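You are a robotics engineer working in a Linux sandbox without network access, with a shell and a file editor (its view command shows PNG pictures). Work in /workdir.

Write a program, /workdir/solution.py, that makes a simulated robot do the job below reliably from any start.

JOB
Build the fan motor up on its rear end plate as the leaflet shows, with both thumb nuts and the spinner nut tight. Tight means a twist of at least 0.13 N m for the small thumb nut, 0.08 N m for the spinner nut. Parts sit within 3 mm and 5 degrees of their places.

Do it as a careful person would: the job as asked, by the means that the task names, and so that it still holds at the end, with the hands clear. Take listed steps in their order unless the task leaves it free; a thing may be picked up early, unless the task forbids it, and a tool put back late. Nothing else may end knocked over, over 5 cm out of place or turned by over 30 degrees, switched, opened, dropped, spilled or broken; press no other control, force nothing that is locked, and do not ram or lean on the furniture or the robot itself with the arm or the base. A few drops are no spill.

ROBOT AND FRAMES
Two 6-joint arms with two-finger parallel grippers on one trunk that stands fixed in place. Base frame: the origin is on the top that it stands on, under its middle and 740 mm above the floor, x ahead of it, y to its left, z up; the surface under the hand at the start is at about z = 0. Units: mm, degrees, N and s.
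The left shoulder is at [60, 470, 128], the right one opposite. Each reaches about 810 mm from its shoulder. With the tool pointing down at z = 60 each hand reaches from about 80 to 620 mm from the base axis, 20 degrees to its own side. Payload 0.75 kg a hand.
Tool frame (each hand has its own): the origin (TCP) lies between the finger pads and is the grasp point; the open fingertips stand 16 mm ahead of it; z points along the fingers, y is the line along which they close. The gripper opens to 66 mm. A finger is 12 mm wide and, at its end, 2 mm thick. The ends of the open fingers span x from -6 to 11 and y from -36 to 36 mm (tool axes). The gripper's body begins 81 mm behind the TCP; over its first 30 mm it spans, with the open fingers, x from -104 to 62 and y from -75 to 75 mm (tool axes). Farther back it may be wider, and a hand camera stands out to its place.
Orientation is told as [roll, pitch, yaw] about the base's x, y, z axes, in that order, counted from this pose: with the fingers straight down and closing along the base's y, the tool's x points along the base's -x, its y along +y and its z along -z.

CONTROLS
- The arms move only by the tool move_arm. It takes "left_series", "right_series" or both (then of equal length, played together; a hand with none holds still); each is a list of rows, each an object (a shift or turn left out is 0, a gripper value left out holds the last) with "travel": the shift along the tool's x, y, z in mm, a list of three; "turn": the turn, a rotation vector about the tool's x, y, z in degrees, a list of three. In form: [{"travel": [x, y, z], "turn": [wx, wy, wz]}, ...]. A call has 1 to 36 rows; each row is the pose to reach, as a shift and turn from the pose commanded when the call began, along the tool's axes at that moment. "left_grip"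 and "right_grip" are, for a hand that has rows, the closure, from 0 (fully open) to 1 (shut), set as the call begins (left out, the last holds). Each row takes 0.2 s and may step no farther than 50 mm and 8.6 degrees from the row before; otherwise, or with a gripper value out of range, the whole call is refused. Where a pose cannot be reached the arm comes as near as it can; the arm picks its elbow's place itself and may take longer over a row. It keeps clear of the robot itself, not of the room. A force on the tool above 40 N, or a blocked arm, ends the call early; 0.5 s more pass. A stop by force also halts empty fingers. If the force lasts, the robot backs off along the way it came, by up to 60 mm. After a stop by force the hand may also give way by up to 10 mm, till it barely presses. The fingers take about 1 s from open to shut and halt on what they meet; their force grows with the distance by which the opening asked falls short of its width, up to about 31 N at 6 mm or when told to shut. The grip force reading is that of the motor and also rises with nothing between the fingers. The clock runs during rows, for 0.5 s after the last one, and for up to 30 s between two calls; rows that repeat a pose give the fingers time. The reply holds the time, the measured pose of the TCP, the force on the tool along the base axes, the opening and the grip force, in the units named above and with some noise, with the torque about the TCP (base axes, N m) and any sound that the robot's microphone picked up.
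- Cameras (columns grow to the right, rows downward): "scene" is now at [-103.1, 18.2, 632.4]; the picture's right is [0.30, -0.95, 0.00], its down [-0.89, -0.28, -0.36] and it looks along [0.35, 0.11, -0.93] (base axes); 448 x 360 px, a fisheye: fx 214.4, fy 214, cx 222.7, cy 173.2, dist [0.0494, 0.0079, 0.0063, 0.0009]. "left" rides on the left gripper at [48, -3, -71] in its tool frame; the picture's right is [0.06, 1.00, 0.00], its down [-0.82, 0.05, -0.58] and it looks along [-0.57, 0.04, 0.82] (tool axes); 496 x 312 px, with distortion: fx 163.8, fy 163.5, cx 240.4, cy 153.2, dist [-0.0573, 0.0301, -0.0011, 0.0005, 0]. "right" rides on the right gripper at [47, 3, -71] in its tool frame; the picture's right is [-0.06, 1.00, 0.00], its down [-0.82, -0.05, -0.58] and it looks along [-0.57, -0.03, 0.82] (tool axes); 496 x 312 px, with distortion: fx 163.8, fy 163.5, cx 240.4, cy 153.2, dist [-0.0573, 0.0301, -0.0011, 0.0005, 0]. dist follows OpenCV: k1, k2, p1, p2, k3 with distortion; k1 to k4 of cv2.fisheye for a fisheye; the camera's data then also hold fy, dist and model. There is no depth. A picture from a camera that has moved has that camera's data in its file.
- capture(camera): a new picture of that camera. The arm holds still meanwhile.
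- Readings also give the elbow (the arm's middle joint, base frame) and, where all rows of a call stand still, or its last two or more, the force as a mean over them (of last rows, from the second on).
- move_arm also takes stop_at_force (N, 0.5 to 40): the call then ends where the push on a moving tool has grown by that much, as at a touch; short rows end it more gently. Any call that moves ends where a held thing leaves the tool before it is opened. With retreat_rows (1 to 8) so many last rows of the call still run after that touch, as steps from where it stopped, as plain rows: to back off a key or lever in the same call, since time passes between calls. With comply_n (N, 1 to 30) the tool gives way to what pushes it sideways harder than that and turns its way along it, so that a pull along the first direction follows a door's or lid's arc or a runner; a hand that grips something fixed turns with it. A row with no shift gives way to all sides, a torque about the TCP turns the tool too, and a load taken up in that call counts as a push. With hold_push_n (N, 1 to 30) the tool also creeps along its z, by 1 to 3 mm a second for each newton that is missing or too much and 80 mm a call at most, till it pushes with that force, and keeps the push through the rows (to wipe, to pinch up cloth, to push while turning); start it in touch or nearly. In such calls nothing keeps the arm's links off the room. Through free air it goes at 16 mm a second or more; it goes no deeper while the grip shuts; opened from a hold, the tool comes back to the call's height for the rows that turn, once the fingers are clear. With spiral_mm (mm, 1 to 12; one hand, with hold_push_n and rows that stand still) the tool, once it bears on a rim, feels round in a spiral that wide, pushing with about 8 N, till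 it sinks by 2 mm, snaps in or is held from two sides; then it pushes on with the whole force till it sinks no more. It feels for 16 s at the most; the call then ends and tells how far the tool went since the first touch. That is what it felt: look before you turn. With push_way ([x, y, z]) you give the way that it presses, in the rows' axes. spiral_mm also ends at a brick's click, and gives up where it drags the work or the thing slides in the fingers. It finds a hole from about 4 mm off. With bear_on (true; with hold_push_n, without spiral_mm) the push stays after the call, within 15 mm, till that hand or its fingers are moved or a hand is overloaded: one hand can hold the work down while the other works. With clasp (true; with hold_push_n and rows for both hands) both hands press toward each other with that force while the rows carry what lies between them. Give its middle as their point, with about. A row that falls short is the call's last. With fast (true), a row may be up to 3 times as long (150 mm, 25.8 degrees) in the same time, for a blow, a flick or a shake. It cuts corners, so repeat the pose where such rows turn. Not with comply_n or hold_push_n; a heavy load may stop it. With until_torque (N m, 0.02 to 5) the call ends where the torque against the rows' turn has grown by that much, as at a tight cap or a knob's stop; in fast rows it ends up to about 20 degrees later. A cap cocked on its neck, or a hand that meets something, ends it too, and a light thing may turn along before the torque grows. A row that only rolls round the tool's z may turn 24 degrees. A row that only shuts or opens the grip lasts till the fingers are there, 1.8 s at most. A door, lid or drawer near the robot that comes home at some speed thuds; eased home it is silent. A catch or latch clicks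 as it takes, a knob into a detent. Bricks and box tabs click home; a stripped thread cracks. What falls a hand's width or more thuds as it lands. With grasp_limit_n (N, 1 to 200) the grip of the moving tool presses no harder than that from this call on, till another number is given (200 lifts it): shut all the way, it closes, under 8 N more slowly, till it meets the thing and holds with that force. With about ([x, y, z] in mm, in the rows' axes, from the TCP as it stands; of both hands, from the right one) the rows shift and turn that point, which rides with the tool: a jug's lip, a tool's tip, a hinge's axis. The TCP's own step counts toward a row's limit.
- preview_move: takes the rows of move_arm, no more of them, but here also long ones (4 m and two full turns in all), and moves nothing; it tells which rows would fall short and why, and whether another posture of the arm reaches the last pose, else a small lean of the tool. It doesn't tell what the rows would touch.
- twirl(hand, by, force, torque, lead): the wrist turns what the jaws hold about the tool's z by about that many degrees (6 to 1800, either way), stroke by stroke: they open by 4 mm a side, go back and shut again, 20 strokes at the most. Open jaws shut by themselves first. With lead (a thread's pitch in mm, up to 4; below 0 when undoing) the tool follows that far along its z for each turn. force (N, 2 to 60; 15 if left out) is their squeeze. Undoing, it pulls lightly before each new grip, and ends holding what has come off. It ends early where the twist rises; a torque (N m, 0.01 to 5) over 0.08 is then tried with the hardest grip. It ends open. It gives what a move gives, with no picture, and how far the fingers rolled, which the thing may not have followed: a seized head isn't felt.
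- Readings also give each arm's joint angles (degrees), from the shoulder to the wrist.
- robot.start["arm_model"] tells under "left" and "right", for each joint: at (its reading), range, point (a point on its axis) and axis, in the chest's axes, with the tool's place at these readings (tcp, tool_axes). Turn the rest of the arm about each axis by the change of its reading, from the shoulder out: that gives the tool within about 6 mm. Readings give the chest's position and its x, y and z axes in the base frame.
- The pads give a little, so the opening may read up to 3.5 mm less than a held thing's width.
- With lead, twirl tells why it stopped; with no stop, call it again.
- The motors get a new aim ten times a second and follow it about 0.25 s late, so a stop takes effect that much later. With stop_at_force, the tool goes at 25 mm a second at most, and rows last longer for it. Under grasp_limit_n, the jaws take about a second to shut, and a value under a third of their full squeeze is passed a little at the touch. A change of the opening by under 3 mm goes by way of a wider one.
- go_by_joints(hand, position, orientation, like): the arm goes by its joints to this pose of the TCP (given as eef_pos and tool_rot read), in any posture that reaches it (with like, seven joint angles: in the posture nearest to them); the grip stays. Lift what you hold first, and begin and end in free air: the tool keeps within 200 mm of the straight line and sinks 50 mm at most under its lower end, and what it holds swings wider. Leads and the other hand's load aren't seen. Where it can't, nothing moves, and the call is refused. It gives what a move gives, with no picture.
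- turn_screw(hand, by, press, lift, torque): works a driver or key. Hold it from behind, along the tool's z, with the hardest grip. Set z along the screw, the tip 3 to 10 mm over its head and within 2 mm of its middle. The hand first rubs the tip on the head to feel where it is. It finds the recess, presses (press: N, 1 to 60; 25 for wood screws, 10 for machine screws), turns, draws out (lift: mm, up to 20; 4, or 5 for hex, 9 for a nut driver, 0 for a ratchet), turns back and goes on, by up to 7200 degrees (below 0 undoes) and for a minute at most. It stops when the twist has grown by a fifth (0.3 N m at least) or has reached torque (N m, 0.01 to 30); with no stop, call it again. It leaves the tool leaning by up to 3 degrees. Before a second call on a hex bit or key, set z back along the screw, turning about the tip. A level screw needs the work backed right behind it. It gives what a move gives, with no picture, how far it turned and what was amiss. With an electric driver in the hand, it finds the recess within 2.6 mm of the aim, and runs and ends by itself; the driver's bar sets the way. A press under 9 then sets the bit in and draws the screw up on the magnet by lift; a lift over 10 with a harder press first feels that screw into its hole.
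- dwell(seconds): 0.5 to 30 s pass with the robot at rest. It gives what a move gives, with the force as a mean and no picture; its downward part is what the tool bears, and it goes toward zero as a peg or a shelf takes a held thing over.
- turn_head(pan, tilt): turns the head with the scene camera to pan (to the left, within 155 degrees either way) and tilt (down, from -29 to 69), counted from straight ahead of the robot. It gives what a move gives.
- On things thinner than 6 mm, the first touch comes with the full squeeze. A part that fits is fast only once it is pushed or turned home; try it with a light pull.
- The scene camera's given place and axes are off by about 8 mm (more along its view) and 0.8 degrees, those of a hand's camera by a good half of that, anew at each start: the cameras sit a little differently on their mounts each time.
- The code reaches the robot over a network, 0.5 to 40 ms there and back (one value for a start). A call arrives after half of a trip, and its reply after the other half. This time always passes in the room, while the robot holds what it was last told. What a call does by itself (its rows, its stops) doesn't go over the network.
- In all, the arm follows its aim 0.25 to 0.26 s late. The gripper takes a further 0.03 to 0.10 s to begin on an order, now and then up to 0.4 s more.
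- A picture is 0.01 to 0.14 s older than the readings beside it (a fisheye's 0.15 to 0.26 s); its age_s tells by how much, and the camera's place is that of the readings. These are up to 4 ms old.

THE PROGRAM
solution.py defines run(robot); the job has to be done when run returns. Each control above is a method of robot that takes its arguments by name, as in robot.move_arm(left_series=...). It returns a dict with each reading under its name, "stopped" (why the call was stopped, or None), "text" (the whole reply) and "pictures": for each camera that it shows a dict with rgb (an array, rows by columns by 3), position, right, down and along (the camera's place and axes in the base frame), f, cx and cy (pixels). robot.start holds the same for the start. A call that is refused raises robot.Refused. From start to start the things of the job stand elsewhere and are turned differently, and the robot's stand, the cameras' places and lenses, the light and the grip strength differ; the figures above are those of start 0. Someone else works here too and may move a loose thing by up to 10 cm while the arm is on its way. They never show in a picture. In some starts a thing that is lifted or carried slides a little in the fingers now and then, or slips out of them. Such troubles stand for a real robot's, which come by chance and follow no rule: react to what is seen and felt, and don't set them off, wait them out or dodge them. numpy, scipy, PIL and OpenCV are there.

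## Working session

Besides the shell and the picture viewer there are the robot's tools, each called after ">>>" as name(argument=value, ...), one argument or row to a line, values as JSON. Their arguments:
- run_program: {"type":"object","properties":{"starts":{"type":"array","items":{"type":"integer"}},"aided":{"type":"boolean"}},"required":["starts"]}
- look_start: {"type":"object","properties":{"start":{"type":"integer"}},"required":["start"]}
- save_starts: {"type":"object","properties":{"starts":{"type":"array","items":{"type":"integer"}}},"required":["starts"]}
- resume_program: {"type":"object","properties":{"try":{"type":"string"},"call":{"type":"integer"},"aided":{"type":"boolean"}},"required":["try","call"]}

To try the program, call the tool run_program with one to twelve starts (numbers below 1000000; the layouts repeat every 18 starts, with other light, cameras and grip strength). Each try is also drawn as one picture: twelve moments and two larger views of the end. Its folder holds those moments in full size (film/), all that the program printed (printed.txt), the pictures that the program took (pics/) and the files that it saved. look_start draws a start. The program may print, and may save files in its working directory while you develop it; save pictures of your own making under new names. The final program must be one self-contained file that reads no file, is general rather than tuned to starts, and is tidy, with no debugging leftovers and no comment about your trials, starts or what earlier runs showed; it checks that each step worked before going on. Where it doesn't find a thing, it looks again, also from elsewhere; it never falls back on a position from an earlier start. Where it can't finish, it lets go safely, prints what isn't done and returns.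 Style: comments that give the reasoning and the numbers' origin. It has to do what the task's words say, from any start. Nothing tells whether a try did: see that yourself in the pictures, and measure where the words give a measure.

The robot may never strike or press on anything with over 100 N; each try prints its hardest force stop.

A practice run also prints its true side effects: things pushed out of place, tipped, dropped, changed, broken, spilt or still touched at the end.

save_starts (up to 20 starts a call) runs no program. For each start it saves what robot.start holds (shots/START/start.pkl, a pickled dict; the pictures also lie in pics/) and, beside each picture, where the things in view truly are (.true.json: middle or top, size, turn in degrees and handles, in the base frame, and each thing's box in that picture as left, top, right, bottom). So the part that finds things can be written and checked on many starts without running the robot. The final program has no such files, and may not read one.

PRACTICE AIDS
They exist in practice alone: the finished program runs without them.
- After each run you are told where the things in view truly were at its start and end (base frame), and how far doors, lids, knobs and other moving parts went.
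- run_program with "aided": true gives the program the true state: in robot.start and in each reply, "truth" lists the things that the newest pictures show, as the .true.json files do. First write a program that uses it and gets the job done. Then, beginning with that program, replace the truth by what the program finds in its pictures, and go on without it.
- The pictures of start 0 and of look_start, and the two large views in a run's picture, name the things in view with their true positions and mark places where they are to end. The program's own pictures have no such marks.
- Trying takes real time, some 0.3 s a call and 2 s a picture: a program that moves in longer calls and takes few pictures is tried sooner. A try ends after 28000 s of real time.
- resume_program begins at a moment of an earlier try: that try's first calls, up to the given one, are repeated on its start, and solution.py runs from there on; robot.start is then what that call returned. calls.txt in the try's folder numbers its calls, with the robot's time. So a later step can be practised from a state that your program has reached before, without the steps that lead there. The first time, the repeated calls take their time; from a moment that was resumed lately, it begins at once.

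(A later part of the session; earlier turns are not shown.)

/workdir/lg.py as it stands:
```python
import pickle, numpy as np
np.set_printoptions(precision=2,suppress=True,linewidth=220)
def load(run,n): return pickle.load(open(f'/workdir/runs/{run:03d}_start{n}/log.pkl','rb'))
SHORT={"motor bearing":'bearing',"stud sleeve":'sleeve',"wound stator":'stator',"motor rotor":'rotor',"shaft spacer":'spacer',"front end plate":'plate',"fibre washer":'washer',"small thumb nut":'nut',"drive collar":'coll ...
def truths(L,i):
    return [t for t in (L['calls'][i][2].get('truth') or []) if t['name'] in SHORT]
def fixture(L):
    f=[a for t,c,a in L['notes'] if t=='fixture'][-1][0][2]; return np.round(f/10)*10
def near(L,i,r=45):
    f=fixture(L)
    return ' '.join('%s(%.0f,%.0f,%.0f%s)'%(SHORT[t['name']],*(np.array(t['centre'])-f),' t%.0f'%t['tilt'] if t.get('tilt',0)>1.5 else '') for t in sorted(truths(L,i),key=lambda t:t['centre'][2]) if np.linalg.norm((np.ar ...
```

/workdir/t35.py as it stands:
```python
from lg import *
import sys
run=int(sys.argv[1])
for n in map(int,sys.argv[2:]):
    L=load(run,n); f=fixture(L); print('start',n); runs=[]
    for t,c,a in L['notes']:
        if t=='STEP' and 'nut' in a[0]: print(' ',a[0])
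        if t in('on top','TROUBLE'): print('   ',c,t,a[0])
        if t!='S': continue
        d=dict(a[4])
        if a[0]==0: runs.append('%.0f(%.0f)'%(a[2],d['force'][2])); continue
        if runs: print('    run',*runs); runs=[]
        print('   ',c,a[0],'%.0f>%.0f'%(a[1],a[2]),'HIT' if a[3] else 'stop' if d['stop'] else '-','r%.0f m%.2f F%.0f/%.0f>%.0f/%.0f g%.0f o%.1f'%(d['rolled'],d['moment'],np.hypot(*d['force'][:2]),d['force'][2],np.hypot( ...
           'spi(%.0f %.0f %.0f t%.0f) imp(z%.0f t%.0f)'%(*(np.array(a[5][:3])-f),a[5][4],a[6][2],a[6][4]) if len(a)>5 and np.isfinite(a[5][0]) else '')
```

```bash
cd /workdir && ls exp && cat exp/brake3.py | head -150
```

```text
arm1.py
ba1.pkl
base.py
brake.py
brake2.py
brake3.py
cal0.pkl
cal1.pkl
cal10.pkl
cal12.pkl
cal13.pkl
cal14.pkl
cal16.pkl
cal17.pkl
cal2.pkl
cal4.pkl
cal6.pkl
cal9.pkl
cand0.pkl
cand1.pkl
cand10.pkl
cand12.pkl
cand13.pkl
cand14.pkl
cand16.pkl
cand17.pkl
cand2.pkl
cand4.pkl
cand6.pkl
cand9.pkl
common.py
err1.pkl
fk0.pkl
fk1.pkl
fk10.pkl
fk12.pkl
fk13.pkl
fk14.pkl
fk16.pkl
fk17.pkl
fk2.pkl
fk4.pkl
fk6.pkl
fk9.pkl
found0.pkl
found1.pkl
found10.pkl
found12.pkl
found13.pkl
found2.pkl
found4.pkl
found6.pkl
found9.pkl
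gauge.py
heldset.pkl
log.py
manip.py
nut.py
nut2.py
short.py
survey.py
t.py
tight.py
def true_of(arm, name, near, r=12):
    ts = [t for t in arm.reply.get("truth") or [] if t["name"] == name and np.linalg.norm(np.array(t["centre"][:2]) - near[:2]) < r and t["centre"][2] > 60]
    return (*ts[0]["centre"], ts[0]["yaw"], ts[0].get("tilt", 0)) if ts else (np.nan,) * 5


def phase(job):
    place = job.bench.built[0].position
    return true_of(job.left, "spinner nut", place)[3] - true_of(job.left, "motor rotor", place)[3]


def push(arm, way):
    """Strains in a few steps; returns the mean force."""
    q0, q = arm.q, arm.joints(arm.tip + way, arm.axes)
    arm.strain([q0 + (q - q0) * k for k in (0.3, 0.6, 0.85, 1, 1, 1)], np.zeros(6))
    return np.array(arm.reply[arm.side + "_force"])


def fasten(self, step):
    arm, right, fx = self.left, self.right, self.bench.built[0]
    arm.look()
    state = {"left": 2160 - 59.5, "last": phase(self)}

    def track(turned):
        now = phase(self)
        if np.isfinite(now) and np.isfinite(state["last"]):
            state["left"] += wrap(now - state["last"] + turned / 2) - turned / 2
        state["last"] = now
        return state["left"]
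    way_back = self.block_impeller()
    home = right.tip, right.axes
    axes = self.mounting_axes(step)[0][0]
    for k in range(10):
        self.regrip(step, axes)
        if k == 0:
            arm.look()
        arm.roll(288, pace=21, wait=2, opening=step.kind.width - 8)
        note("down", track(288), true_of(arm, "spinner nut", fx.position))
        if state["left"] < 30 and k > 6:
            break
    inward = (shoulder("left") - fx.position) * [1, 1, 0]
    inward /= np.linalg.norm(inward)
    toward = (fx.position - right.tip) * [1, 1, 0]
    toward /= np.linalg.norm(toward)
    mid = np.degrees(np.arctan2(-inward[1], -inward[0])) + 90

    def stroke(side=0, down=0, radial=0, blade=0, sweep=60):
        axes = tool_axes(mid + sweep / 2)
        self.regrip(step, axes)
        off = arm.tip - self.bench.place_of(step).at(z=3.5) - self.bias - axes @ OFF_AXIS
        arm.rest(1, opening=0)
        before, FL, FR, r0 = state["left"], 0, 0, right.tip
        try:
            if radial or blade:
                FR = push(right, radial * toward - blade * UP)
            if side or down:
                FL = push(arm, side * inward - down * UP)
            ms = [arm.roll(sweep * 0.7, pace=8)] + [arm.roll(sweep * 0.1) for _ in range(3)]
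        except Trouble as t:
            ms = str(t)[:40]
        note("B", (side, down, radial, blade, sweep), before, track(sweep), ms, FL, FR, right.tip - r0, off, arm.opening,
             [true_of(arm, name, fx.position)[4] for name in ("motor rotor", "fan impeller")], true_of(arm, "fan impeller", fx.position)[3])
        if radial >= 24 or blade >= 16:
            arm.look(); right.look()
        arm.relax()
        if radial or blade:
            right.relax()

    def left_down():
        for down in (12, 24, 34):
            stroke(down=down)
        stroke(down=34, sweep=-30)

    def left_side():
        for side, down in ((10, 0), (17, 0), (24, 0), (24, 18)):
            stroke(side, down)
        stroke(24, 18, sweep=-30)

    def right_radial():
        for radial, side, down in ((10, 0, 0), (17, 0, 0), (24, 0, 0), (32, 0, 0), (24, 10, 15)):
            stroke(side, down, radial)
        stroke(10, 15, 24, sweep=-30)

    def right_blade():
        for blade in (10, 20):
            stroke(radial=14, blade=blade)
    stroke()
    order = int(fx.position[1] / 50) % 3
    for mechanism in [(left_down, left_side, right_radial, right_blade), (left_down, right_radial, left_side, right_blade), (left_down, right_blade, right_radial, left_side)][order]:
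        mechanism()
    arm.rest(3, opening=step.kind.width + 7)
    right.go(*way_back)
    self.park(right)


ATTEMPT = Assembly.attempt


ZERO = [0]


def nut_phase(job, step):
    return true_of(job.left, "small thumb nut", job.bench.place_of(step).position)[3]


def mount(self, step, mount=Assembly.mount):
    mount(self, step)
    if step.kind is NUT:
        ZERO[0] = nut_phase(self, step) + 59.5
        note("zero", ZERO[0])


def nut_stroke(self, step, sweep, dx, pace, limit, shove=0, grip=200, tips=0.5):
    arm = self.left
    axes = tool_axes(self.bench.built[0].yaw() + WORK_YAW + sweep / 2)
    tip = self.bench.place_of(step).at(z=tips) + self.bias + axes @ [dx, 0, 0]
    arm.rest(2, opening=step.kind.width + 9, grasp_limit_n=200)
    arm.roll_to(axes)
    for _ in range(3):
        off = arm.settle(tip, axes, 0.9, tries=3, rise=4)
        if off[2] < 3:
            break
        note("on top", off)
        arm.go((tip + 25 * UP, axes))
        arm.settle(tip + 20 * UP, axes, 1.0)
    arm.look()
    arm.rest(1, opening=0, grasp_limit_n=grip)
    before, width, stop = wrap(nut_phase(self, step) - ZERO[0]), arm.opening, ""
    try:
        if shove:
            push(arm, -shove * tool_axes(self.bench.built[0].yaw() + WORK_YAW)[:, 0])
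        force, m0, q0, w1 = arm.reply["left_force"], arm.reply["left_moment"][2], arm.q[5], arm.opening
        arm.roll(sweep, pace=pace, until_torque=limit)
    except Trouble as t:
        stop = str(t)[:160]
    note("N", (dx, pace, limit, shove, grip), before, wrap(nut_phase(self, step) - ZERO[0]), abs(arm.q[5] - q0), m0, arm.reply["left_moment"][2],
         force, arm.reply["left_grip_force"], (width, w1, arm.opening), off @ axes, (arm.tip - tip) @ axes, stop)
    arm.relax()


def fasten2(self, step):
    if step.kind is SPINNER:
        return fasten(self, step)
    self.spin_down(step)
    if step is STEPS[12]:
        for limit in (0.06, 0.08, 0.10, 0.115, 0.13, 0.145, 0.16):
            nut_stroke(self, step, 26, 2.5, 1.0, limit)
    else:
        for dx, shove, grip in [(2.5, 0, 26)] * 3 + [(6.5, 0, 26), (7.5, 7, 26), (8.5, 13, 26), (8.5, 18, 26), (2.5, 0, 200), (8, 13, 200)]:
            nut_stroke(self, step, 26, dx, 3, 0.15 if grip < 200 else 0.2, shove, grip)
    self.left.rest(3, opening=step.kind.width + 9, grasp_limit_n=200)
```

```bash
cd /workdir && cat src/e_shapes.py | sed -n 1,158p; cat fake2.py
```

```text
# -------------------------------------------------------------------- shapes

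def circle(centre, radius, height, spacing):
    """Points round a level circle, with their tangents."""
    angles = np.linspace(0, 2 * np.pi, max(8, int(2 * np.pi * radius / spacing)), endpoint=False)
    c, s, level = np.cos(angles), np.sin(angles), np.zeros(len(angles))
    return np.c_[centre[0] + radius * c, centre[1] + radius * s, level + height, -s, c, level]


def line(a, b, spacing):
    """Points along a straight line, with their tangents."""
    a, b = np.array(a, float), np.array(b, float)
    length = np.linalg.norm(b - a)
    count = max(1, int(length / spacing))
    return np.c_[a + (b - a) * (np.arange(count)[:, None] + 0.5) / count, np.tile((b - a) / length, (count, 1))]


class Solid:
    """A convex body, bounded by planes, with upright round holes (x, y, diameter) through it."""

    def __init__(self, normals, offsets, holes=()):
        self.normals, self.offsets, self.holes = normals, offsets, holes

    def blocks(self, eye, points):
        """Which points this body hides from the eye. It counts 0.4 mm smaller, so that its own surface shows."""
        ways = points - eye
        room, rate = self.offsets - 0.4 - self.normals @ eye, ways @ self.normals.T
        with np.errstate(divide="ignore", invalid="ignore"):
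            crossing = room / rate
        enter = np.where(rate < 0, crossing, 0).max(1).clip(0, 1)
        leave = np.where(rate >= 0, crossing, 1).min(1).clip(0, 1)
        blocked = enter < leave
        for *centre, diameter in self.holes:
            off = [np.linalg.norm(eye[:2] + t[:, None] * ways[:, :2] - centre, axis=1) for t in (enter, leave)]
            blocked &= np.maximum(*off) > diameter / 2 + 0.4
        return blocked

    def edges(self, eye, spacing):
        return []

    def frame(self):
        """Edges and side lines, as seen from far off."""
        return self.edges(np.array([1e3, 0, 0]), 4.0) + self.edges(np.array([0, 1e3, 0]), 4.0)


def hull(points):
    planes = np.unique(ConvexHull(points).equations.round(4), axis=0)
    return planes[:, :3], -planes[:, 3]


class Prism(Solid):
    """An upright cylinder, or, given a corner radius, a rounded box. Rings are circles that show on its top."""

    def __init__(self, width, bottom, top, at=(0, 0), holes=(), rings=(), corner=None, length=None):
        self.bottom, self.top, self.at, self.rings = bottom, top, np.array(at, float), rings
        self.corner = width / 2 if corner is None else corner
        self.flats = np.array([width, length or width]) / 2 - self.corner
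        sides = circle((0, 0), 1, 0, 2 * np.pi / 24.5)[:, :3]
        offsets = abs(sides[:, :2]) @ self.flats + self.corner + sides[:, :2] @ self.at
        super().__init__(np.vstack([sides, UP, -UP]), np.r_[offsets, top, -bottom], holes)

    def edges(self, eye, spacing):
        found = [circle(self.at, ring / 2, self.top, spacing) for ring in self.rings]
        for height in (self.top, self.bottom):
            rim = circle(self.at, self.corner, height, spacing)
            rim[:, :2] += np.sign(rim[:, :2] - self.at + 1e-6) * self.flats
            found += [rim] + [circle(hole, hole[2] / 2, height, spacing) for hole in self.holes]
            if self.flats.any():
                (x, y), r = self.flats, self.corner
                shift = np.r_[self.at, height]
                found += [line(shift + [s * (x + r), -y, 0], shift + [s * (x + r), y, 0], spacing) for s in (-1, 1)]
                found += [line(shift + [-x, s * (y + r), 0], shift + [x, s * (y + r), 0], spacing) for s in (-1, 1)]
        away = eye[:2] - self.at
        distance = np.linalg.norm(away)
        if not self.flats.any() and distance > self.corner:
            # The outline of a cylinder's side: where the lines of sight graze it.
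            steep = np.hypot(distance, eye[2] - self.top) / distance
            for sign in (-1, 1):
                angle = np.arctan2(away[1], away[0]) + sign * np.arccos(self.corner / distance)
                x, y = self.at + self.corner * np.array([np.cos(angle), np.sin(angle)])
                found.append(line((x, y, self.bottom), (x, y, self.top), spacing * steep))
        return found


class Blades(Prism):
    """The disc that fan blades sweep: it hides things and is in the way, but has no edges to be seen."""

    def edges(self, eye, spacing):
        return []

    def frame(self):
        return [circle(self.at, self.corner * part, z, 4.0) for part in (1, 0.75, 0.5) for z in (self.bottom, self.top)]


class Dome(Solid):
    """The upper half of an upright spheroid."""

    def __init__(self, width, bottom, top):
        self.top = top
        self.radii, self.centre = np.array([width / 2, width / 2, top - bottom]), bottom * UP
        rings = [circle((0, 0), np.cos(tilt), np.sin(tilt), 0.4)[:, :3] for tilt in (0, 0.4, 0.8, 1.2)]
        super().__init__(*hull(np.vstack(rings + [UP]) * self.radii + self.centre))

    def edges(self, eye, spacing):
        # Scaled to a unit ball, its outline is the circle where the lines of sight graze it.
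        eye = (eye - self.centre) / self.radii
        distance = np.linalg.norm(eye)
        axes = Rotation.align_vectors(eye, UP)[0].as_matrix()
        outline = circle((0, 0), np.sqrt(1 - distance**-2), 1 / distance, spacing / self.radii[0])
        points, tangents = outline[:, :3] @ axes.T, outline[:, 3:] @ axes.T
        return [np.c_[points * self.radii + self.centre, tangents * self.radii / self.radii[0]][points[:, 2] > 0]]


class Thing:
    """A thing of some kind at a place: the middle of its foot, and its axes."""

    def __init__(self, kind, position, axes=None):
        self.kind, self.shape, self.position = kind, kind.shape, np.array(position, float)
        self.axes = np.eye(3) if axes is None else axes

    def within(self, origin, axes):
        """The thing as told in another frame."""
        return Thing(self.kind, (self.position - origin) @ axes, axes.T @ self.axes)

    def out_of(self, origin, axes):
        """The thing, so far told in another frame, as told in the base frame."""
        return Thing(self.kind, origin + axes @ self.position, axes @ self.axes)

    def cloud(self):
        """Points on its surface, about 5 mm apart."""
        return np.vstack([edge for solid in self.shape for edge in solid.frame()])[:, :3] @ self.axes.T + self.position

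    def at(self, x=0.0, y=0.0, z=0.0):
        return self.position + self.axes @ [x, y, z]

    def yaw(self):
        return np.degrees(np.arctan2(self.axes[1, 0], self.axes[0, 0]))

    def tilt(self):
        return np.degrees(np.arccos(np.clip(self.axes[2, 2], -1, 1)))

    def hides(self, eye, points):
        eye, points = (eye - self.position) @ self.axes, (points - self.position) @ self.axes
        return np.any([solid.blocks(eye, points) for solid in self.shape], axis=0)

    def edges(self, view, others=()):
        """The points of its edges that a view shows, about 1.5 pixels apart, with their tangents."""
        eye = (view.position - self.position) @ self.axes
        spacing = 1.5 * np.linalg.norm(eye) / view.matrix[0, 0]
        found = np.vstack([edge for solid in self.shape for edge in solid.edges(eye, spacing)])
        points, tangents = found[:, :3] @ self.axes.T + self.position, found[:, 3:] @ self.axes.T
        shown = view.shows(points)
        for thing in (self, *others):
            if shown.any():
                shown[shown] = ~thing.hides(view.position, points[shown])
        return points[shown], tangents[shown]
s=open('/workdir/fake.py').read().replace("R=Fake()","exec(open('/workdir/exp/'+sys.argv[2]).read()); STEP[0]=STEPS[12]; R=Fake()")
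exec(s)
```

```bash
cd /workdir && cat > t46.py <<'E'
from lg import *
import sys
for n in (1,2,3,4,13,17):
    L=load(28,n); print('start',n)
    for t,c,a in L['notes']:
        if t=='B':
            fl=np.zeros(3)+a[4]; fr=np.zeros(3)+a[5]
            print('  ',a[0],'%.0f>%.0f'%(a[1],a[2]),'FL%.0f/%.0f FR%.0f/%.0f'%(np.hypot(*fl[:2]),fl[2],np.hypot(*fr[:2]),fr[2]),a[3][:12] if isinstance(a[3],str) else '', 'tilt',a[9])
    print('   nutA',*['%.3f:%.0f%s'%(a[0][2],a[2],'*' if a[-1] else '') for t,c,a in L['notes'] if t=='N'][:7])
E
python t46.py | cut -c1-110; grep -n "def block_impeller" -A32 src_bak_1600/m_build.py
```

```text
start 1
   [0, 0, 0, 0, 60] 422>370 FL0/0 FR0/0  tilt [0, 1]
   [0, 12, 0, 0, 60] 370>312 FL1/11 FR0/0  tilt [0, 1]
   [0, 24, 0, 0, 60] 312>252 FL7/21 FR0/0  tilt [2, 1]
   [0, 34, 0, 0, 60] 252>198 FL12/32 FR0/0  tilt [2, 1]
   [0, 34, 0, 0, -30] 198>224 FL5/29 FR0/0  tilt [2, 1]
   [0, 0, 10, 0, 60] 224>172 FL0/0 FR7/0  tilt [0, 3]
   [0, 0, 17, 0, 60] 172>128 FL0/0 FR10/-1  tilt [2, 4]
   [0, 0, 24, 0, 60] 128>90 FL0/0 FR11/-1  tilt [1, 4]
   [0, 0, 32, 0, 60] 90>68 FL0/0 FR11/-1  tilt [1, 3]
   [10, 15, 24, 0, 60] 68>16 FL6/13 FR8/1  tilt [2, 2]
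   [10, 15, 24, 0, -30] 16>44 FL7/12 FR8/0  tilt [2, 2]
   [10, 0, 0, 0, 60] 44>18 FL8/3 FR0/0  tilt [3, 3]
   [17, 0, 0, 0, 60] 18>12 FL11/3 FR0/0  tilt [3, 3]
   [24, 0, 0, 0, 60] 12>10 FL16/2 FR0/0  tilt [3, 3]
   [24, 18, 0, 0, 60] 10>10 FL3/15 FR0/0  tilt [1, 2]
   [24, 18, 0, 0, -30] 10>8 FL8/2 FR0/0  tilt [1, 2]
   [0, 0, 14, 10, 60] 8>8 FL0/0 FR7/2  tilt [3, 2]
   [0, 0, 14, 20, 60] 8>8 FL0/0 FR13/7  tilt [1, 3]
   nutA 0.060:8* 0.080:0 0.100:-4 0.115:-6 0.130:-10 0.145:-12 0.160:-16
start 2
   [0, 0, 0, 0, 60] 666>656 FL0/0 FR0/0  tilt [0, 1]
   [0, 12, 0, 0, 60] 656>600 FL5/10 FR0/0  tilt [1, 1]
   [0, 24, 0, 0, 60] 600>540 FL2/16 FR0/0  tilt [0, 1]
   [0, 34, 0, 0, 60] 540>492 FL3/24 FR0/0  tilt [1, 2]
   [0, 34, 0, 0, -30] 492>520 FL4/21 FR0/0  tilt [1, 1]
   [10, 0, 0, 0, 60] 520>476 FL15/2 FR0/0  tilt [2, 2]
   [17, 0, 0, 0, 60] 476>424 FL26/2 FR0/0  tilt [2, 3]
   [24, 0, 0, 0, 60] 424>404 FL36/1 FR0/0 stopped in r tilt [2, 3]
   [24, 18, 0, 0, 60] 404>348 FL31/12 FR0/0  tilt [3, 3]
   [24, 18, 0, 0, -30] 348>372 FL31/12 FR0/0  tilt [3, 3]
   [0, 0, 10, 0, 60] 372>316 FL0/0 FR3/-2  tilt [0, 2]
   [0, 0, 17, 0, 60] 316>290 FL0/0 FR7/0  tilt [1, 2]
   [0, 0, 24, 0, 60] 290>246 FL0/0 FR10/-1  tilt [1, 3]
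   [0, 0, 32, 0, 60] 246>204 FL0/0 FR10/-2  tilt [1, 4]
   [10, 15, 24, 0, 60] 204>146 FL10/11 FR9/-1  tilt [3, 5]
   [10, 15, 24, 0, -30] 146>174 FL8/10 FR8/0  tilt [2, 4]
   [0, 0, 14, 10, 60] 174>116 FL0/0 FR5/1  tilt [1, 2]
   [0, 0, 14, 20, 60] 116>76 FL0/0 FR4/2  tilt [1, 2]
   nutA 0.060:8* 0.080:-16 0.100:-16* 0.115:-40 0.130:-64 0.145:-66 0.160:-88
start 3
   [0, 0, 0, 0, 60] 698>640 FL0/0 FR0/0  tilt [0, 1]
   [0, 12, 0, 0, 60] 640>580 FL0/13 FR0/0  tilt [1, 1]
   [0, 24, 0, 0, 60] 580>520 FL6/21 FR0/0  tilt [1, 0]
   [0, 34, 0, 0, 60] 520>468 FL6/33 FR0/0  tilt [2, 1]
   [0, 34, 0, 0, -30] 468>496 FL7/33 FR0/0  tilt [2, 0]
   [10, 0, 0, 0, 60] 496>446 FL14/-1 FR0/0  tilt [2, 2]
   [17, 0, 0, 0, 60] 446>390 FL24/-4 FR0/0  tilt [3, 3]
   [24, 0, 0, 0, 60] 390>332 FL33/-4 FR0/0  tilt [3, 3]
   [24, 18, 0, 0, 60] 332>274 FL21/12 FR0/0  tilt [3, 3]
   [24, 18, 0, 0, -30] 274>302 FL22/13 FR0/0  tilt [3, 3]
   [0, 0, 10, 0, 60] 302>246 FL0/0 FR16/1  tilt [2, 2]
   [0, 0, 17, 0, 60] 246>246 FL0/0 FR0/0 stopped in r tilt [2, 2]
   [0, 0, 24, 0, 60] 246>246 FL0/0 FR0/0 stopped in r tilt [1, 3]
   [0, 0, 32, 0, 60] 246>246 FL0/0 FR0/0 stopped in r tilt [1, 2]
   [10, 15, 24, 0, 60] 246>254 FL0/0 FR0/0 stopped in r tilt [2, 5]
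   [10, 15, 24, 0, -30] 254>254 FL0/0 FR0/0 stopped in r tilt [2, 4]
   [0, 0, 14, 10, 60] 254>256 FL0/0 FR0/0 stopped in r tilt [2, 4]
   [0, 0, 14, 20, 60] 256>256 FL0/0 FR0/0 stopped in r tilt [2, 4]
   nutA 0.060:10* 0.080:4* 0.100:-0* 0.115:-2* 0.130:-4* 0.145:-8* 0.160:-12
start 4
   [0, 0, 0, 0, 60] 24>24 FL0/0 FR0/0  tilt [0, 0]
   [0, 12, 0, 0, 60] 24>20 FL2/12 FR0/0  tilt [0, 1]
   [0, 24, 0, 0, 60] 20>-0 FL5/21 FR0/0  tilt [1, 2]
   [0, 34, 0, 0, 60] -0>-0 FL5/28 FR0/0  tilt [2, 2]
   [0, 34, 0, 0, -30] -0>2 FL5/26 FR0/0  tilt [1, 2]
   [0, 0, 10, 0, 60] 2>2 FL0/0 FR7/-1  tilt [0, 2]
   [0, 0, 17, 0, 60] 2>2 FL0/0 FR10/0  tilt [1, 1]
   [0, 0, 24, 0, 60] 2>2 FL0/0 FR10/0  tilt [1, 1]
   [0, 0, 32, 0, 60] 2>2 FL0/0 FR9/-1  tilt [1, 2]
   [10, 15, 24, 0, 60] 2>2 FL7/12 FR8/0  tilt [2, 2]
   [10, 15, 24, 0, -30] 2>2 FL8/12 FR7/0  tilt [2, 2]
   [10, 0, 0, 0, 60] 2>2 FL11/2 FR0/0  tilt [2, 3]
   [17, 0, 0, 0, 60] 2>2 FL23/1 FR0/0  tilt [3, 2]
   [24, 0, 0, 0, 60] 2>-2 FL34/-1 FR0/0  tilt [3, 3]
   [24, 18, 0, 0, 60] -2>-2 FL25/10 FR0/0  tilt [3, 3]
   [24, 18, 0, 0, -30] -2>-0 FL27/10 FR0/0  tilt [3, 4]
   [0, 0, 14, 10, 60] -0>-0 FL0/0 FR8/2  tilt [0, 2]
   [0, 0, 14, 20, 60] -0>0 FL0/0 FR7/3  tilt [0, 3]
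   nutA 0.060:10* 0.080:8* 0.100:-18 0.115:-22 0.130:-22 0.145:-26 0.160:-26
start 13
   [0, 0, 0, 0, 60] 26>24 FL0/0 FR0/0  tilt [0, 1]
   [0, 12, 0, 0, 60] 24>20 FL1/12 FR0/0  tilt [1, 2]
   [0, 24, 0, 0, 60] 20>12 FL4/19 FR0/0  tilt [1, 1]
   [0, 34, 0, 0, 60] 12>8 FL4/29 FR0/0  tilt [1, 2]
   [0, 34, 0, 0, -30] 8>18 FL7/28 FR0/0  tilt [1, 2]
   [10, 0, 0, 0, 60] 18>16 FL14/2 FR0/0  tilt [2, 3]
   [17, 0, 0, 0, 60] 16>-2 FL26/1 FR0/0  tilt [3, 4]
   [24, 0, 0, 0, 60] -2>-2 FL32/1 FR0/0 stopped in r tilt [3, 4]
   [24, 18, 0, 0, 60] -2>-0 FL25/13 FR0/0  tilt [3, 5]
   [24, 18, 0, 0, -30] -0>0 FL33/13 FR0/0  tilt [3, 4]
   [0, 0, 10, 0, 60] 0>2 FL0/0 FR6/-2  tilt [2, 2]
   [0, 0, 17, 0, 60] 2>2 FL0/0 FR5/-1  tilt [1, 4]
   [0, 0, 24, 0, 60] 2>2 FL0/0 FR4/-2  tilt [0, 3]
   [0, 0, 32, 0, 60] 2>2 FL0/0 FR7/-2  tilt [1, 3]
   [10, 15, 24, 0, 60] 2>0 FL9/12 FR5/-2  tilt [2, 5]
   [10, 15, 24, 0, -30] 0>0 FL7/12 FR6/-2  tilt [2, 2]
   [0, 0, 14, 10, 60] 0>2 FL0/0 FR3/3  tilt [0, 2]
   [0, 0, 14, 20, 60] 2>2 FL0/0 FR1/2  tilt [0, 1]
   nutA 0.060:6* 0.080:2* 0.100:-2* 0.115:-6* 0.130:-10 0.145:-12 0.160:-14
start 17
   [0, 0, 0, 0, 60] 152>100 FL0/0 FR0/0  tilt [1, 3]
   [0, 12, 0, 0, 60] 100>40 FL2/12 FR0/0  tilt [1, 3]
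   [0, 24, 0, 0, 60] 40>10 FL5/21 FR0/0  tilt [1, 2]
   [0, 34, 0, 0, 60] 10>10 FL5/28 FR0/0  tilt [1, 2]
   [0, 34, 0, 0, -30] 10>10 FL6/30 FR0/0  tilt [3, nan]
   [0, 0, 10, 0, 60] 10>10 FL0/0 FR6/-1  tilt [1, 1]
   [0, 0, 17, 0, 60] 10>10 FL0/0 FR7/-1  tilt [1, 2]
   [0, 0, 24, 0, 60] 10>10 FL0/0 FR8/-1  tilt [1, 3]
   [0, 0, 32, 0, 60] 10>12 FL0/0 FR11/-2  tilt [2, 4]
   [10, 15, 24, 0, 60] 12>-2 FL7/13 FR8/-2  tilt [2, 5]
   [10, 15, 24, 0, -30] -2>-2 FL8/11 FR11/-1  tilt [2, 5]
   [10, 0, 0, 0, 60] -2>-2 FL15/2 FR0/0  tilt [2, 4]
   [17, 0, 0, 0, 60] -2>-6 FL18/2 FR0/0  tilt [3, 5]
   [24, 0, 0, 0, 60] -6>-8 FL27/1 FR0/0  tilt [3, 5]
   [24, 18, 0, 0, 60] -8>-14 FL13/13 FR0/0  tilt [3, 4]
   [24, 18, 0, 0, -30] -14>-14 FL26/12 FR0/0  tilt [3, 4]
   [0, 0, 14, 10, 60] -14>-14 FL0/0 FR5/2  tilt [2, 1]
   [0, 0, 14, 20, 60] -14>-14 FL0/0 FR1/2  tilt [1, 1]
   nutA 0.060:10* 0.080:2 0.100:-0 0.115:-2 0.130:-6 0.145:-8 0.160:-8
154:    def block_impeller(self):
155-        """Puts the right hand's shut fingers between two blades, and returns the poses of their way back."""
156-        arm, impeller = self.right, self.bench.built[-1]
157-        gap = -75 + wrap(blade_gap(self.left.look(), impeller) + 75, 72)
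158-        # Nearly level and with its camera up, the hand keeps below the left one and above the table.
159-        axes = about_z(np.clip(gap, -90, -55)) @ tool_axes(0, 70)
160-        tip = impeller.at(z=-3) + 46 * about_z(gap)[:, 0]
161-        way = [(np.array([330.0, -200, 200]), tool_axes(-80)), (tip - 50 * axes[:, 2], axes)]
162-        self.out.add(arm)
163-        arm.go(*way, opening=0, rest=2)
164-        note("blocker", gap, arm.look() and arm.q)  #dev
165-        arm.go((tip, axes), step=10, rest=2)
166-        note("blocked", arm.tip - tip, arm.look() and arm.reply["right_force"])  #dev
167-        return way[::-1]
168-
169-    def regrip(self, step, axes):
170-        """Opens the fingers round a nut and turns them back, to the start of a stroke."""
171-        arm = self.left
172-        tip = self.bench.place_of(step).at(z=SCREWING[step.kind].tips) + self.bias + axes @ OFF_AXIS
173-        arm.roll_to(axes, wait=2, opening=step.kind.width + 7)
174-        if arm.tip[2] > tip[2] + 15:
175-            arm.settle(tip + 22 * UP, axes, 1.2)
176-        if abs(arm.tip - tip).max() > 2.2:
177-            note("resettle", arm.tip - tip, quiet=True)  #dev
178-            arm.settle(tip, axes, 1.0, rise=5)
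179-
180-    def spin_down(self, step):
181-        """Turns a nut down its thread in quick strokes, to just short of its seat."""
182-        arm, how, width = self.left, SCREWING[step.kind], step.kind.width
183-        axes = self.mounting_axes(step)[0][0]
184-        for stroke in range(int((360 * TURNS - 60) / how.sweep)):
185-            self.regrip(step, axes)
186-            reading = arm.roll(how.sweep, pace=21, wait=2, opening=width - 8)
```

```bash
cd /workdir && python t35.py 29 2 3 5 11 | cut -c1-100; grep -h " N " runs/028_start2/log.txt | head -7 | cut -c1-220
```

```text
start 2
    170 TROUBLE a sleeve was not where it had been
  thumb nut
    834 0.06 16>8 HIT r16 m-0.10 F2/4>6/-3 g24 o15.7 
    843 0.2 8>-16 - r26 m0.15 F31/1>24/5 g24 o14.3 
    850 0.2 -16>-16 HIT r2 m-0.18 F31/0>6/-0 g24 o14.2 
    859 0.2 -16>-20 - r26 m0.06 F30/0>26/-1 g24 o15.4 
  thumb nut
    1017 0.06 16>4 HIT r14 m-0.11 F3/5>1/-1 g24 o15.4 
    1026 0.2 4>-10 - r26 m0.16 F25/2>20/7 g24 o15.1 
    1037 0.2 -10>-12 - r26 m0.04 F25/2>18/1 g24 o15.6 
    1044 0.2 -12>-22 - r25 m0.31 F25/0>29/2 g24 o14.2 
    1112 TROUBLE the left hand fell short of its pose
  spinner nut
    run 1890(8) 1616(11) 1352(9) 1120(9) 958(9) 714(10) 472(10) 194(10)
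    1263 0.05 194>158 - r40 m0.08 F26/9>27/8 g24 o23.2 spi(0 1 123 t0) imp(z130 t1)
    1275 0.05 158>120 - r40 m0.07 F28/9>26/8 g24 o22.9 spi(0 1 123 t0) imp(z130 t1)
    run 24(9) 22(9)
    1301 0.05 22>16 HIT r7 m-0.08 F29/9>3/2 g24 o22.8 spi(0 1 123 t0) imp(z130 t1)
    1314 0.16 16>10 - r40 m0.18 F25/9>28/7 g24 o23.3 spi(0 0 123 t0) imp(z130 t1)
    1324 0.16 10>8 - r39 m0.18 F26/10>28/5 g24 o23.3 spi(0 0 123 t0) imp(z130 t1)
    1334 0.16 8>8 - r40 m0.19 F27/10>28/5 g24 o22.9 spi(0 1 123 t0) imp(z130 t1)
start 3
  thumb nut
    723 0.06 14>8 HIT r5 m-0.06 F2/6>3/-3 g34 o15.8 
    732 0.2 8>-10 HIT r21 m-0.22 F22/3>2/-3 g33 o14.4 
    743 0.2 -10>-22 HIT r13 m-0.24 F21/3>2/-2 g33 o14.5 
    752 0.2 -22>-20 HIT r2 m-0.29 F24/3>2/-2 g33 o14.0 
  thumb nut
    887 0.06 10>4 HIT r6 m-0.08 F0/4>2/1 g34 o16.1 
    897 0.2 4>-16 HIT r22 m-0.20 F22/6>0/-1 g33 o15.1 
    906 0.2 -16>-18 - r26 m0.21 F22/6>18/4 g33 o15.5 
    913 0.2 -18>-20 - r25 m0.19 F21/6>19/3 g33 o15.4 
  spinner nut
    run 1820(11) 1538(10) 1250(9) 964(12) 692(11) 404(10) 116(10) 20(12)
    1079 0.05 20>12 HIT r10 m-0.09 F26/9>2/0 g33 o23.2 spi(0 0 123 t0) imp(z130 t1)
    1090 0.16 12>-0 - r40 m0.11 F24/10>25/9 g33 o22.9 spi(0 0 123 t0) imp(z130 t0)
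    1100 0.16 -0>-0 - r40 m0.06 F27/8>26/5 g33 o23.0 spi(0 0 123 t0) imp(z130 t1)
    1109 0.16 -0>-0 - r40 m0.12 F26/9>26/3 g33 o23.4 spi(0 0 123 t0) imp(z130 t1)
start 5
    566 TROUBLE the thumb nut did not show from near
  thumb nut
    842 on top [-0.59 -0.68  3.2 ]
    850 0.06 2>-0 HIT r1 m-0.15 F3/4>1/0 g33 o15.9 
    858 0.2 -0>-18 HIT r19 m-0.27 F27/3>1/0 g33 o13.8 
    867 0.2 -18>-20 HIT r4 m-0.21 F27/1>1/-1 g33 o14.0 
    875 0.2 -20>-20 HIT r2 m-0.27 F28/1>2/-0 g33 o14.8 
  thumb nut
    1080 0.06 8>-16 - r26 m0.12 F3/7>2/0 g33 o15.6 
    1085 0.06 -16>-32 HIT r16 m-0.12 F1/1>3/0 g33 o15.8 
    1095 0.2 -32>-58 - r26 m0.23 F23/2>19/6 g33 o15.0 
    1106 0.2 -58>-58 HIT r4 m-0.19 F23/3>2/2 g33 o14.3 
    1114 0.2 -58>-62 HIT r3 m-0.29 F23/4>2/2 g33 o14.9 
    1132 TROUBLE the fingers did not close on the blue collar as they should
    1256 TROUBLE the blue collar would not go into its place
  spinner nut
    run 1870(10) 1586(9) 1306(11) 1020(10) 752(10) 466(9) 184(9) 20(10)
    1494 0.05 20>12 HIT r21 m-0.03 F29/8>3/-0 g33 o22.8 spi(0 1 123 t0) imp(z130 t0)
    1504 0.16 12>4 - r40 m0.14 F29/8>27/3 g32 o22.8 spi(0 1 123 t0) imp(z130 t0)
    1517 0.16 4>4 - r40 m0.14 F27/8>25/6 g33 o22.8 spi(0 0 123 t0) imp(z130 t0)
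    1528 0.16 4>4 - r39 m0.13 F28/8>29/3 g33 o22.4 spi(0 1 123 t0) imp(z130 t0)
start 11
  thumb nut
    806 0.06 12>8 HIT r3 m-0.14 F3/3>2/-3 g33 o15.6 
    815 0.2 8>-16 - r26 m0.23 F27/-0>31/2 g33 o14.4 
    826 0.2 -16>-22 - r25 m0.31 F23/3>27/4 g33 o13.5 
    836 0.2 -22>-22 HIT r5 m-0.18 F26/1>4/-4 g33 o14.5 
  thumb nut
    1011 0.06 8>-2 HIT r8 m-0.13 F1/6>2/2 g33 o15.8 
    1020 0.2 -2>-26 - r26 m0.13 F25/3>26/4 g33 o14.5 
    1029 0.2 -26>-34 HIT r22 m-0.12 F24/2>1/1 g33 o14.2 
    1036 0.2 -34>-34 HIT r2 m-0.32 F23/3>1/1 g33 o13.7 
  spinner nut
    1266 TROUBLE the spinner nut would not go into its place
    run 1862(9) 1576(10) 1290(9) 1010(9) 730(9) 452(10) 174(9) 22(10)
    1403 0.05 22>14 HIT r12 m-0.06 F25/8>4/1 g33 o22.8 spi(-10 0 123 t0) imp(z130 t0)
    1415 0.16 14>4 - r39 m0.13 F26/9>24/5 g33 o23.1 spi(-10 0 123 t0) imp(z130 t0)
    1425 0.16 4>4 - r40 m0.12 F28/9>28/5 g33 o23.2 spi(-10 1 123 t0) imp(z130 t1)
    1435 0.16 4>2 - r40 m0.10 F28/8>26/4 g32 o22.8 spi(-10 0 123 t0) imp(z130 t0)
850 1127s N [2.50 1.00 0.06 0 200] 11.50 8.50 11.91 -0.06 -0.14 [0.50 1.50 3.40] 24.60 [16.30 16.30 15.80] [-1.36  0.42 -2.16] [-0.31  0.04 -1.3 ] stopped in row 15 (left hand): the torque grew by the amount asked; the c
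858 1145s N [2.50 1.00 0.08 0 200] 8.50 -15.50 25.24 -0.08 0.09 [3.30 -3.20 6.50] 24.00 [16.00 16.00 16.00] [ 0.22 -0.38  1.4 ] [-0.15  0.84  1.36] 
867 1160s N [2.50 1.00 0.10 0 200] -15.50 -16.50 11.69 -0.06 -0.16 [-2.30 5.00 0.70] 24.30 [15.90 15.90 16.00] [ 0.09 -0.81 -0.49] [0.4  0.42 0.2 ] stopped in row 15 (left hand): the torque grew by the amount asked; the 
874 1176s N [2.50 1.00 0.12 0 200] -15.50 -39.50 25.23 -0.05 0.12 [-1.30 1.80 5.10] 24.00 [15.90 15.90 15.80] [-0.43 -0.65  1.41] [-0.83  0.58  1.5 ] 
883 1193s N [2.50 1.00 0.13 0 200] -39.50 -63.50 25.04 -0.02 0.18 [-1.00 6.00 0.20] 23.60 [16.20 16.20 16.20] [ 0.97 -2.19  1.4 ] [1.17 1.16 1.61] 
891 1210s N [2.50 1.00 0.14 0 200] -63.50 -66.50 25.21 -0.07 0.21 [-0.60 1.60 2.00] 24.00 [15.80 15.80 15.90] [ 0.74 -0.02  0.7 ] [1.9  1.83 1.24] 
900 1230s N [2.50 1.00 0.16 0 200] -66.50 -88.50 25.08 -0.03 0.10 [2.70 -2.10 6.30] 24.10 [15.90 15.90 15.90] [ 0.06 -1.5   1.3 ] [-1.09  0.15  1.7 ] 
```

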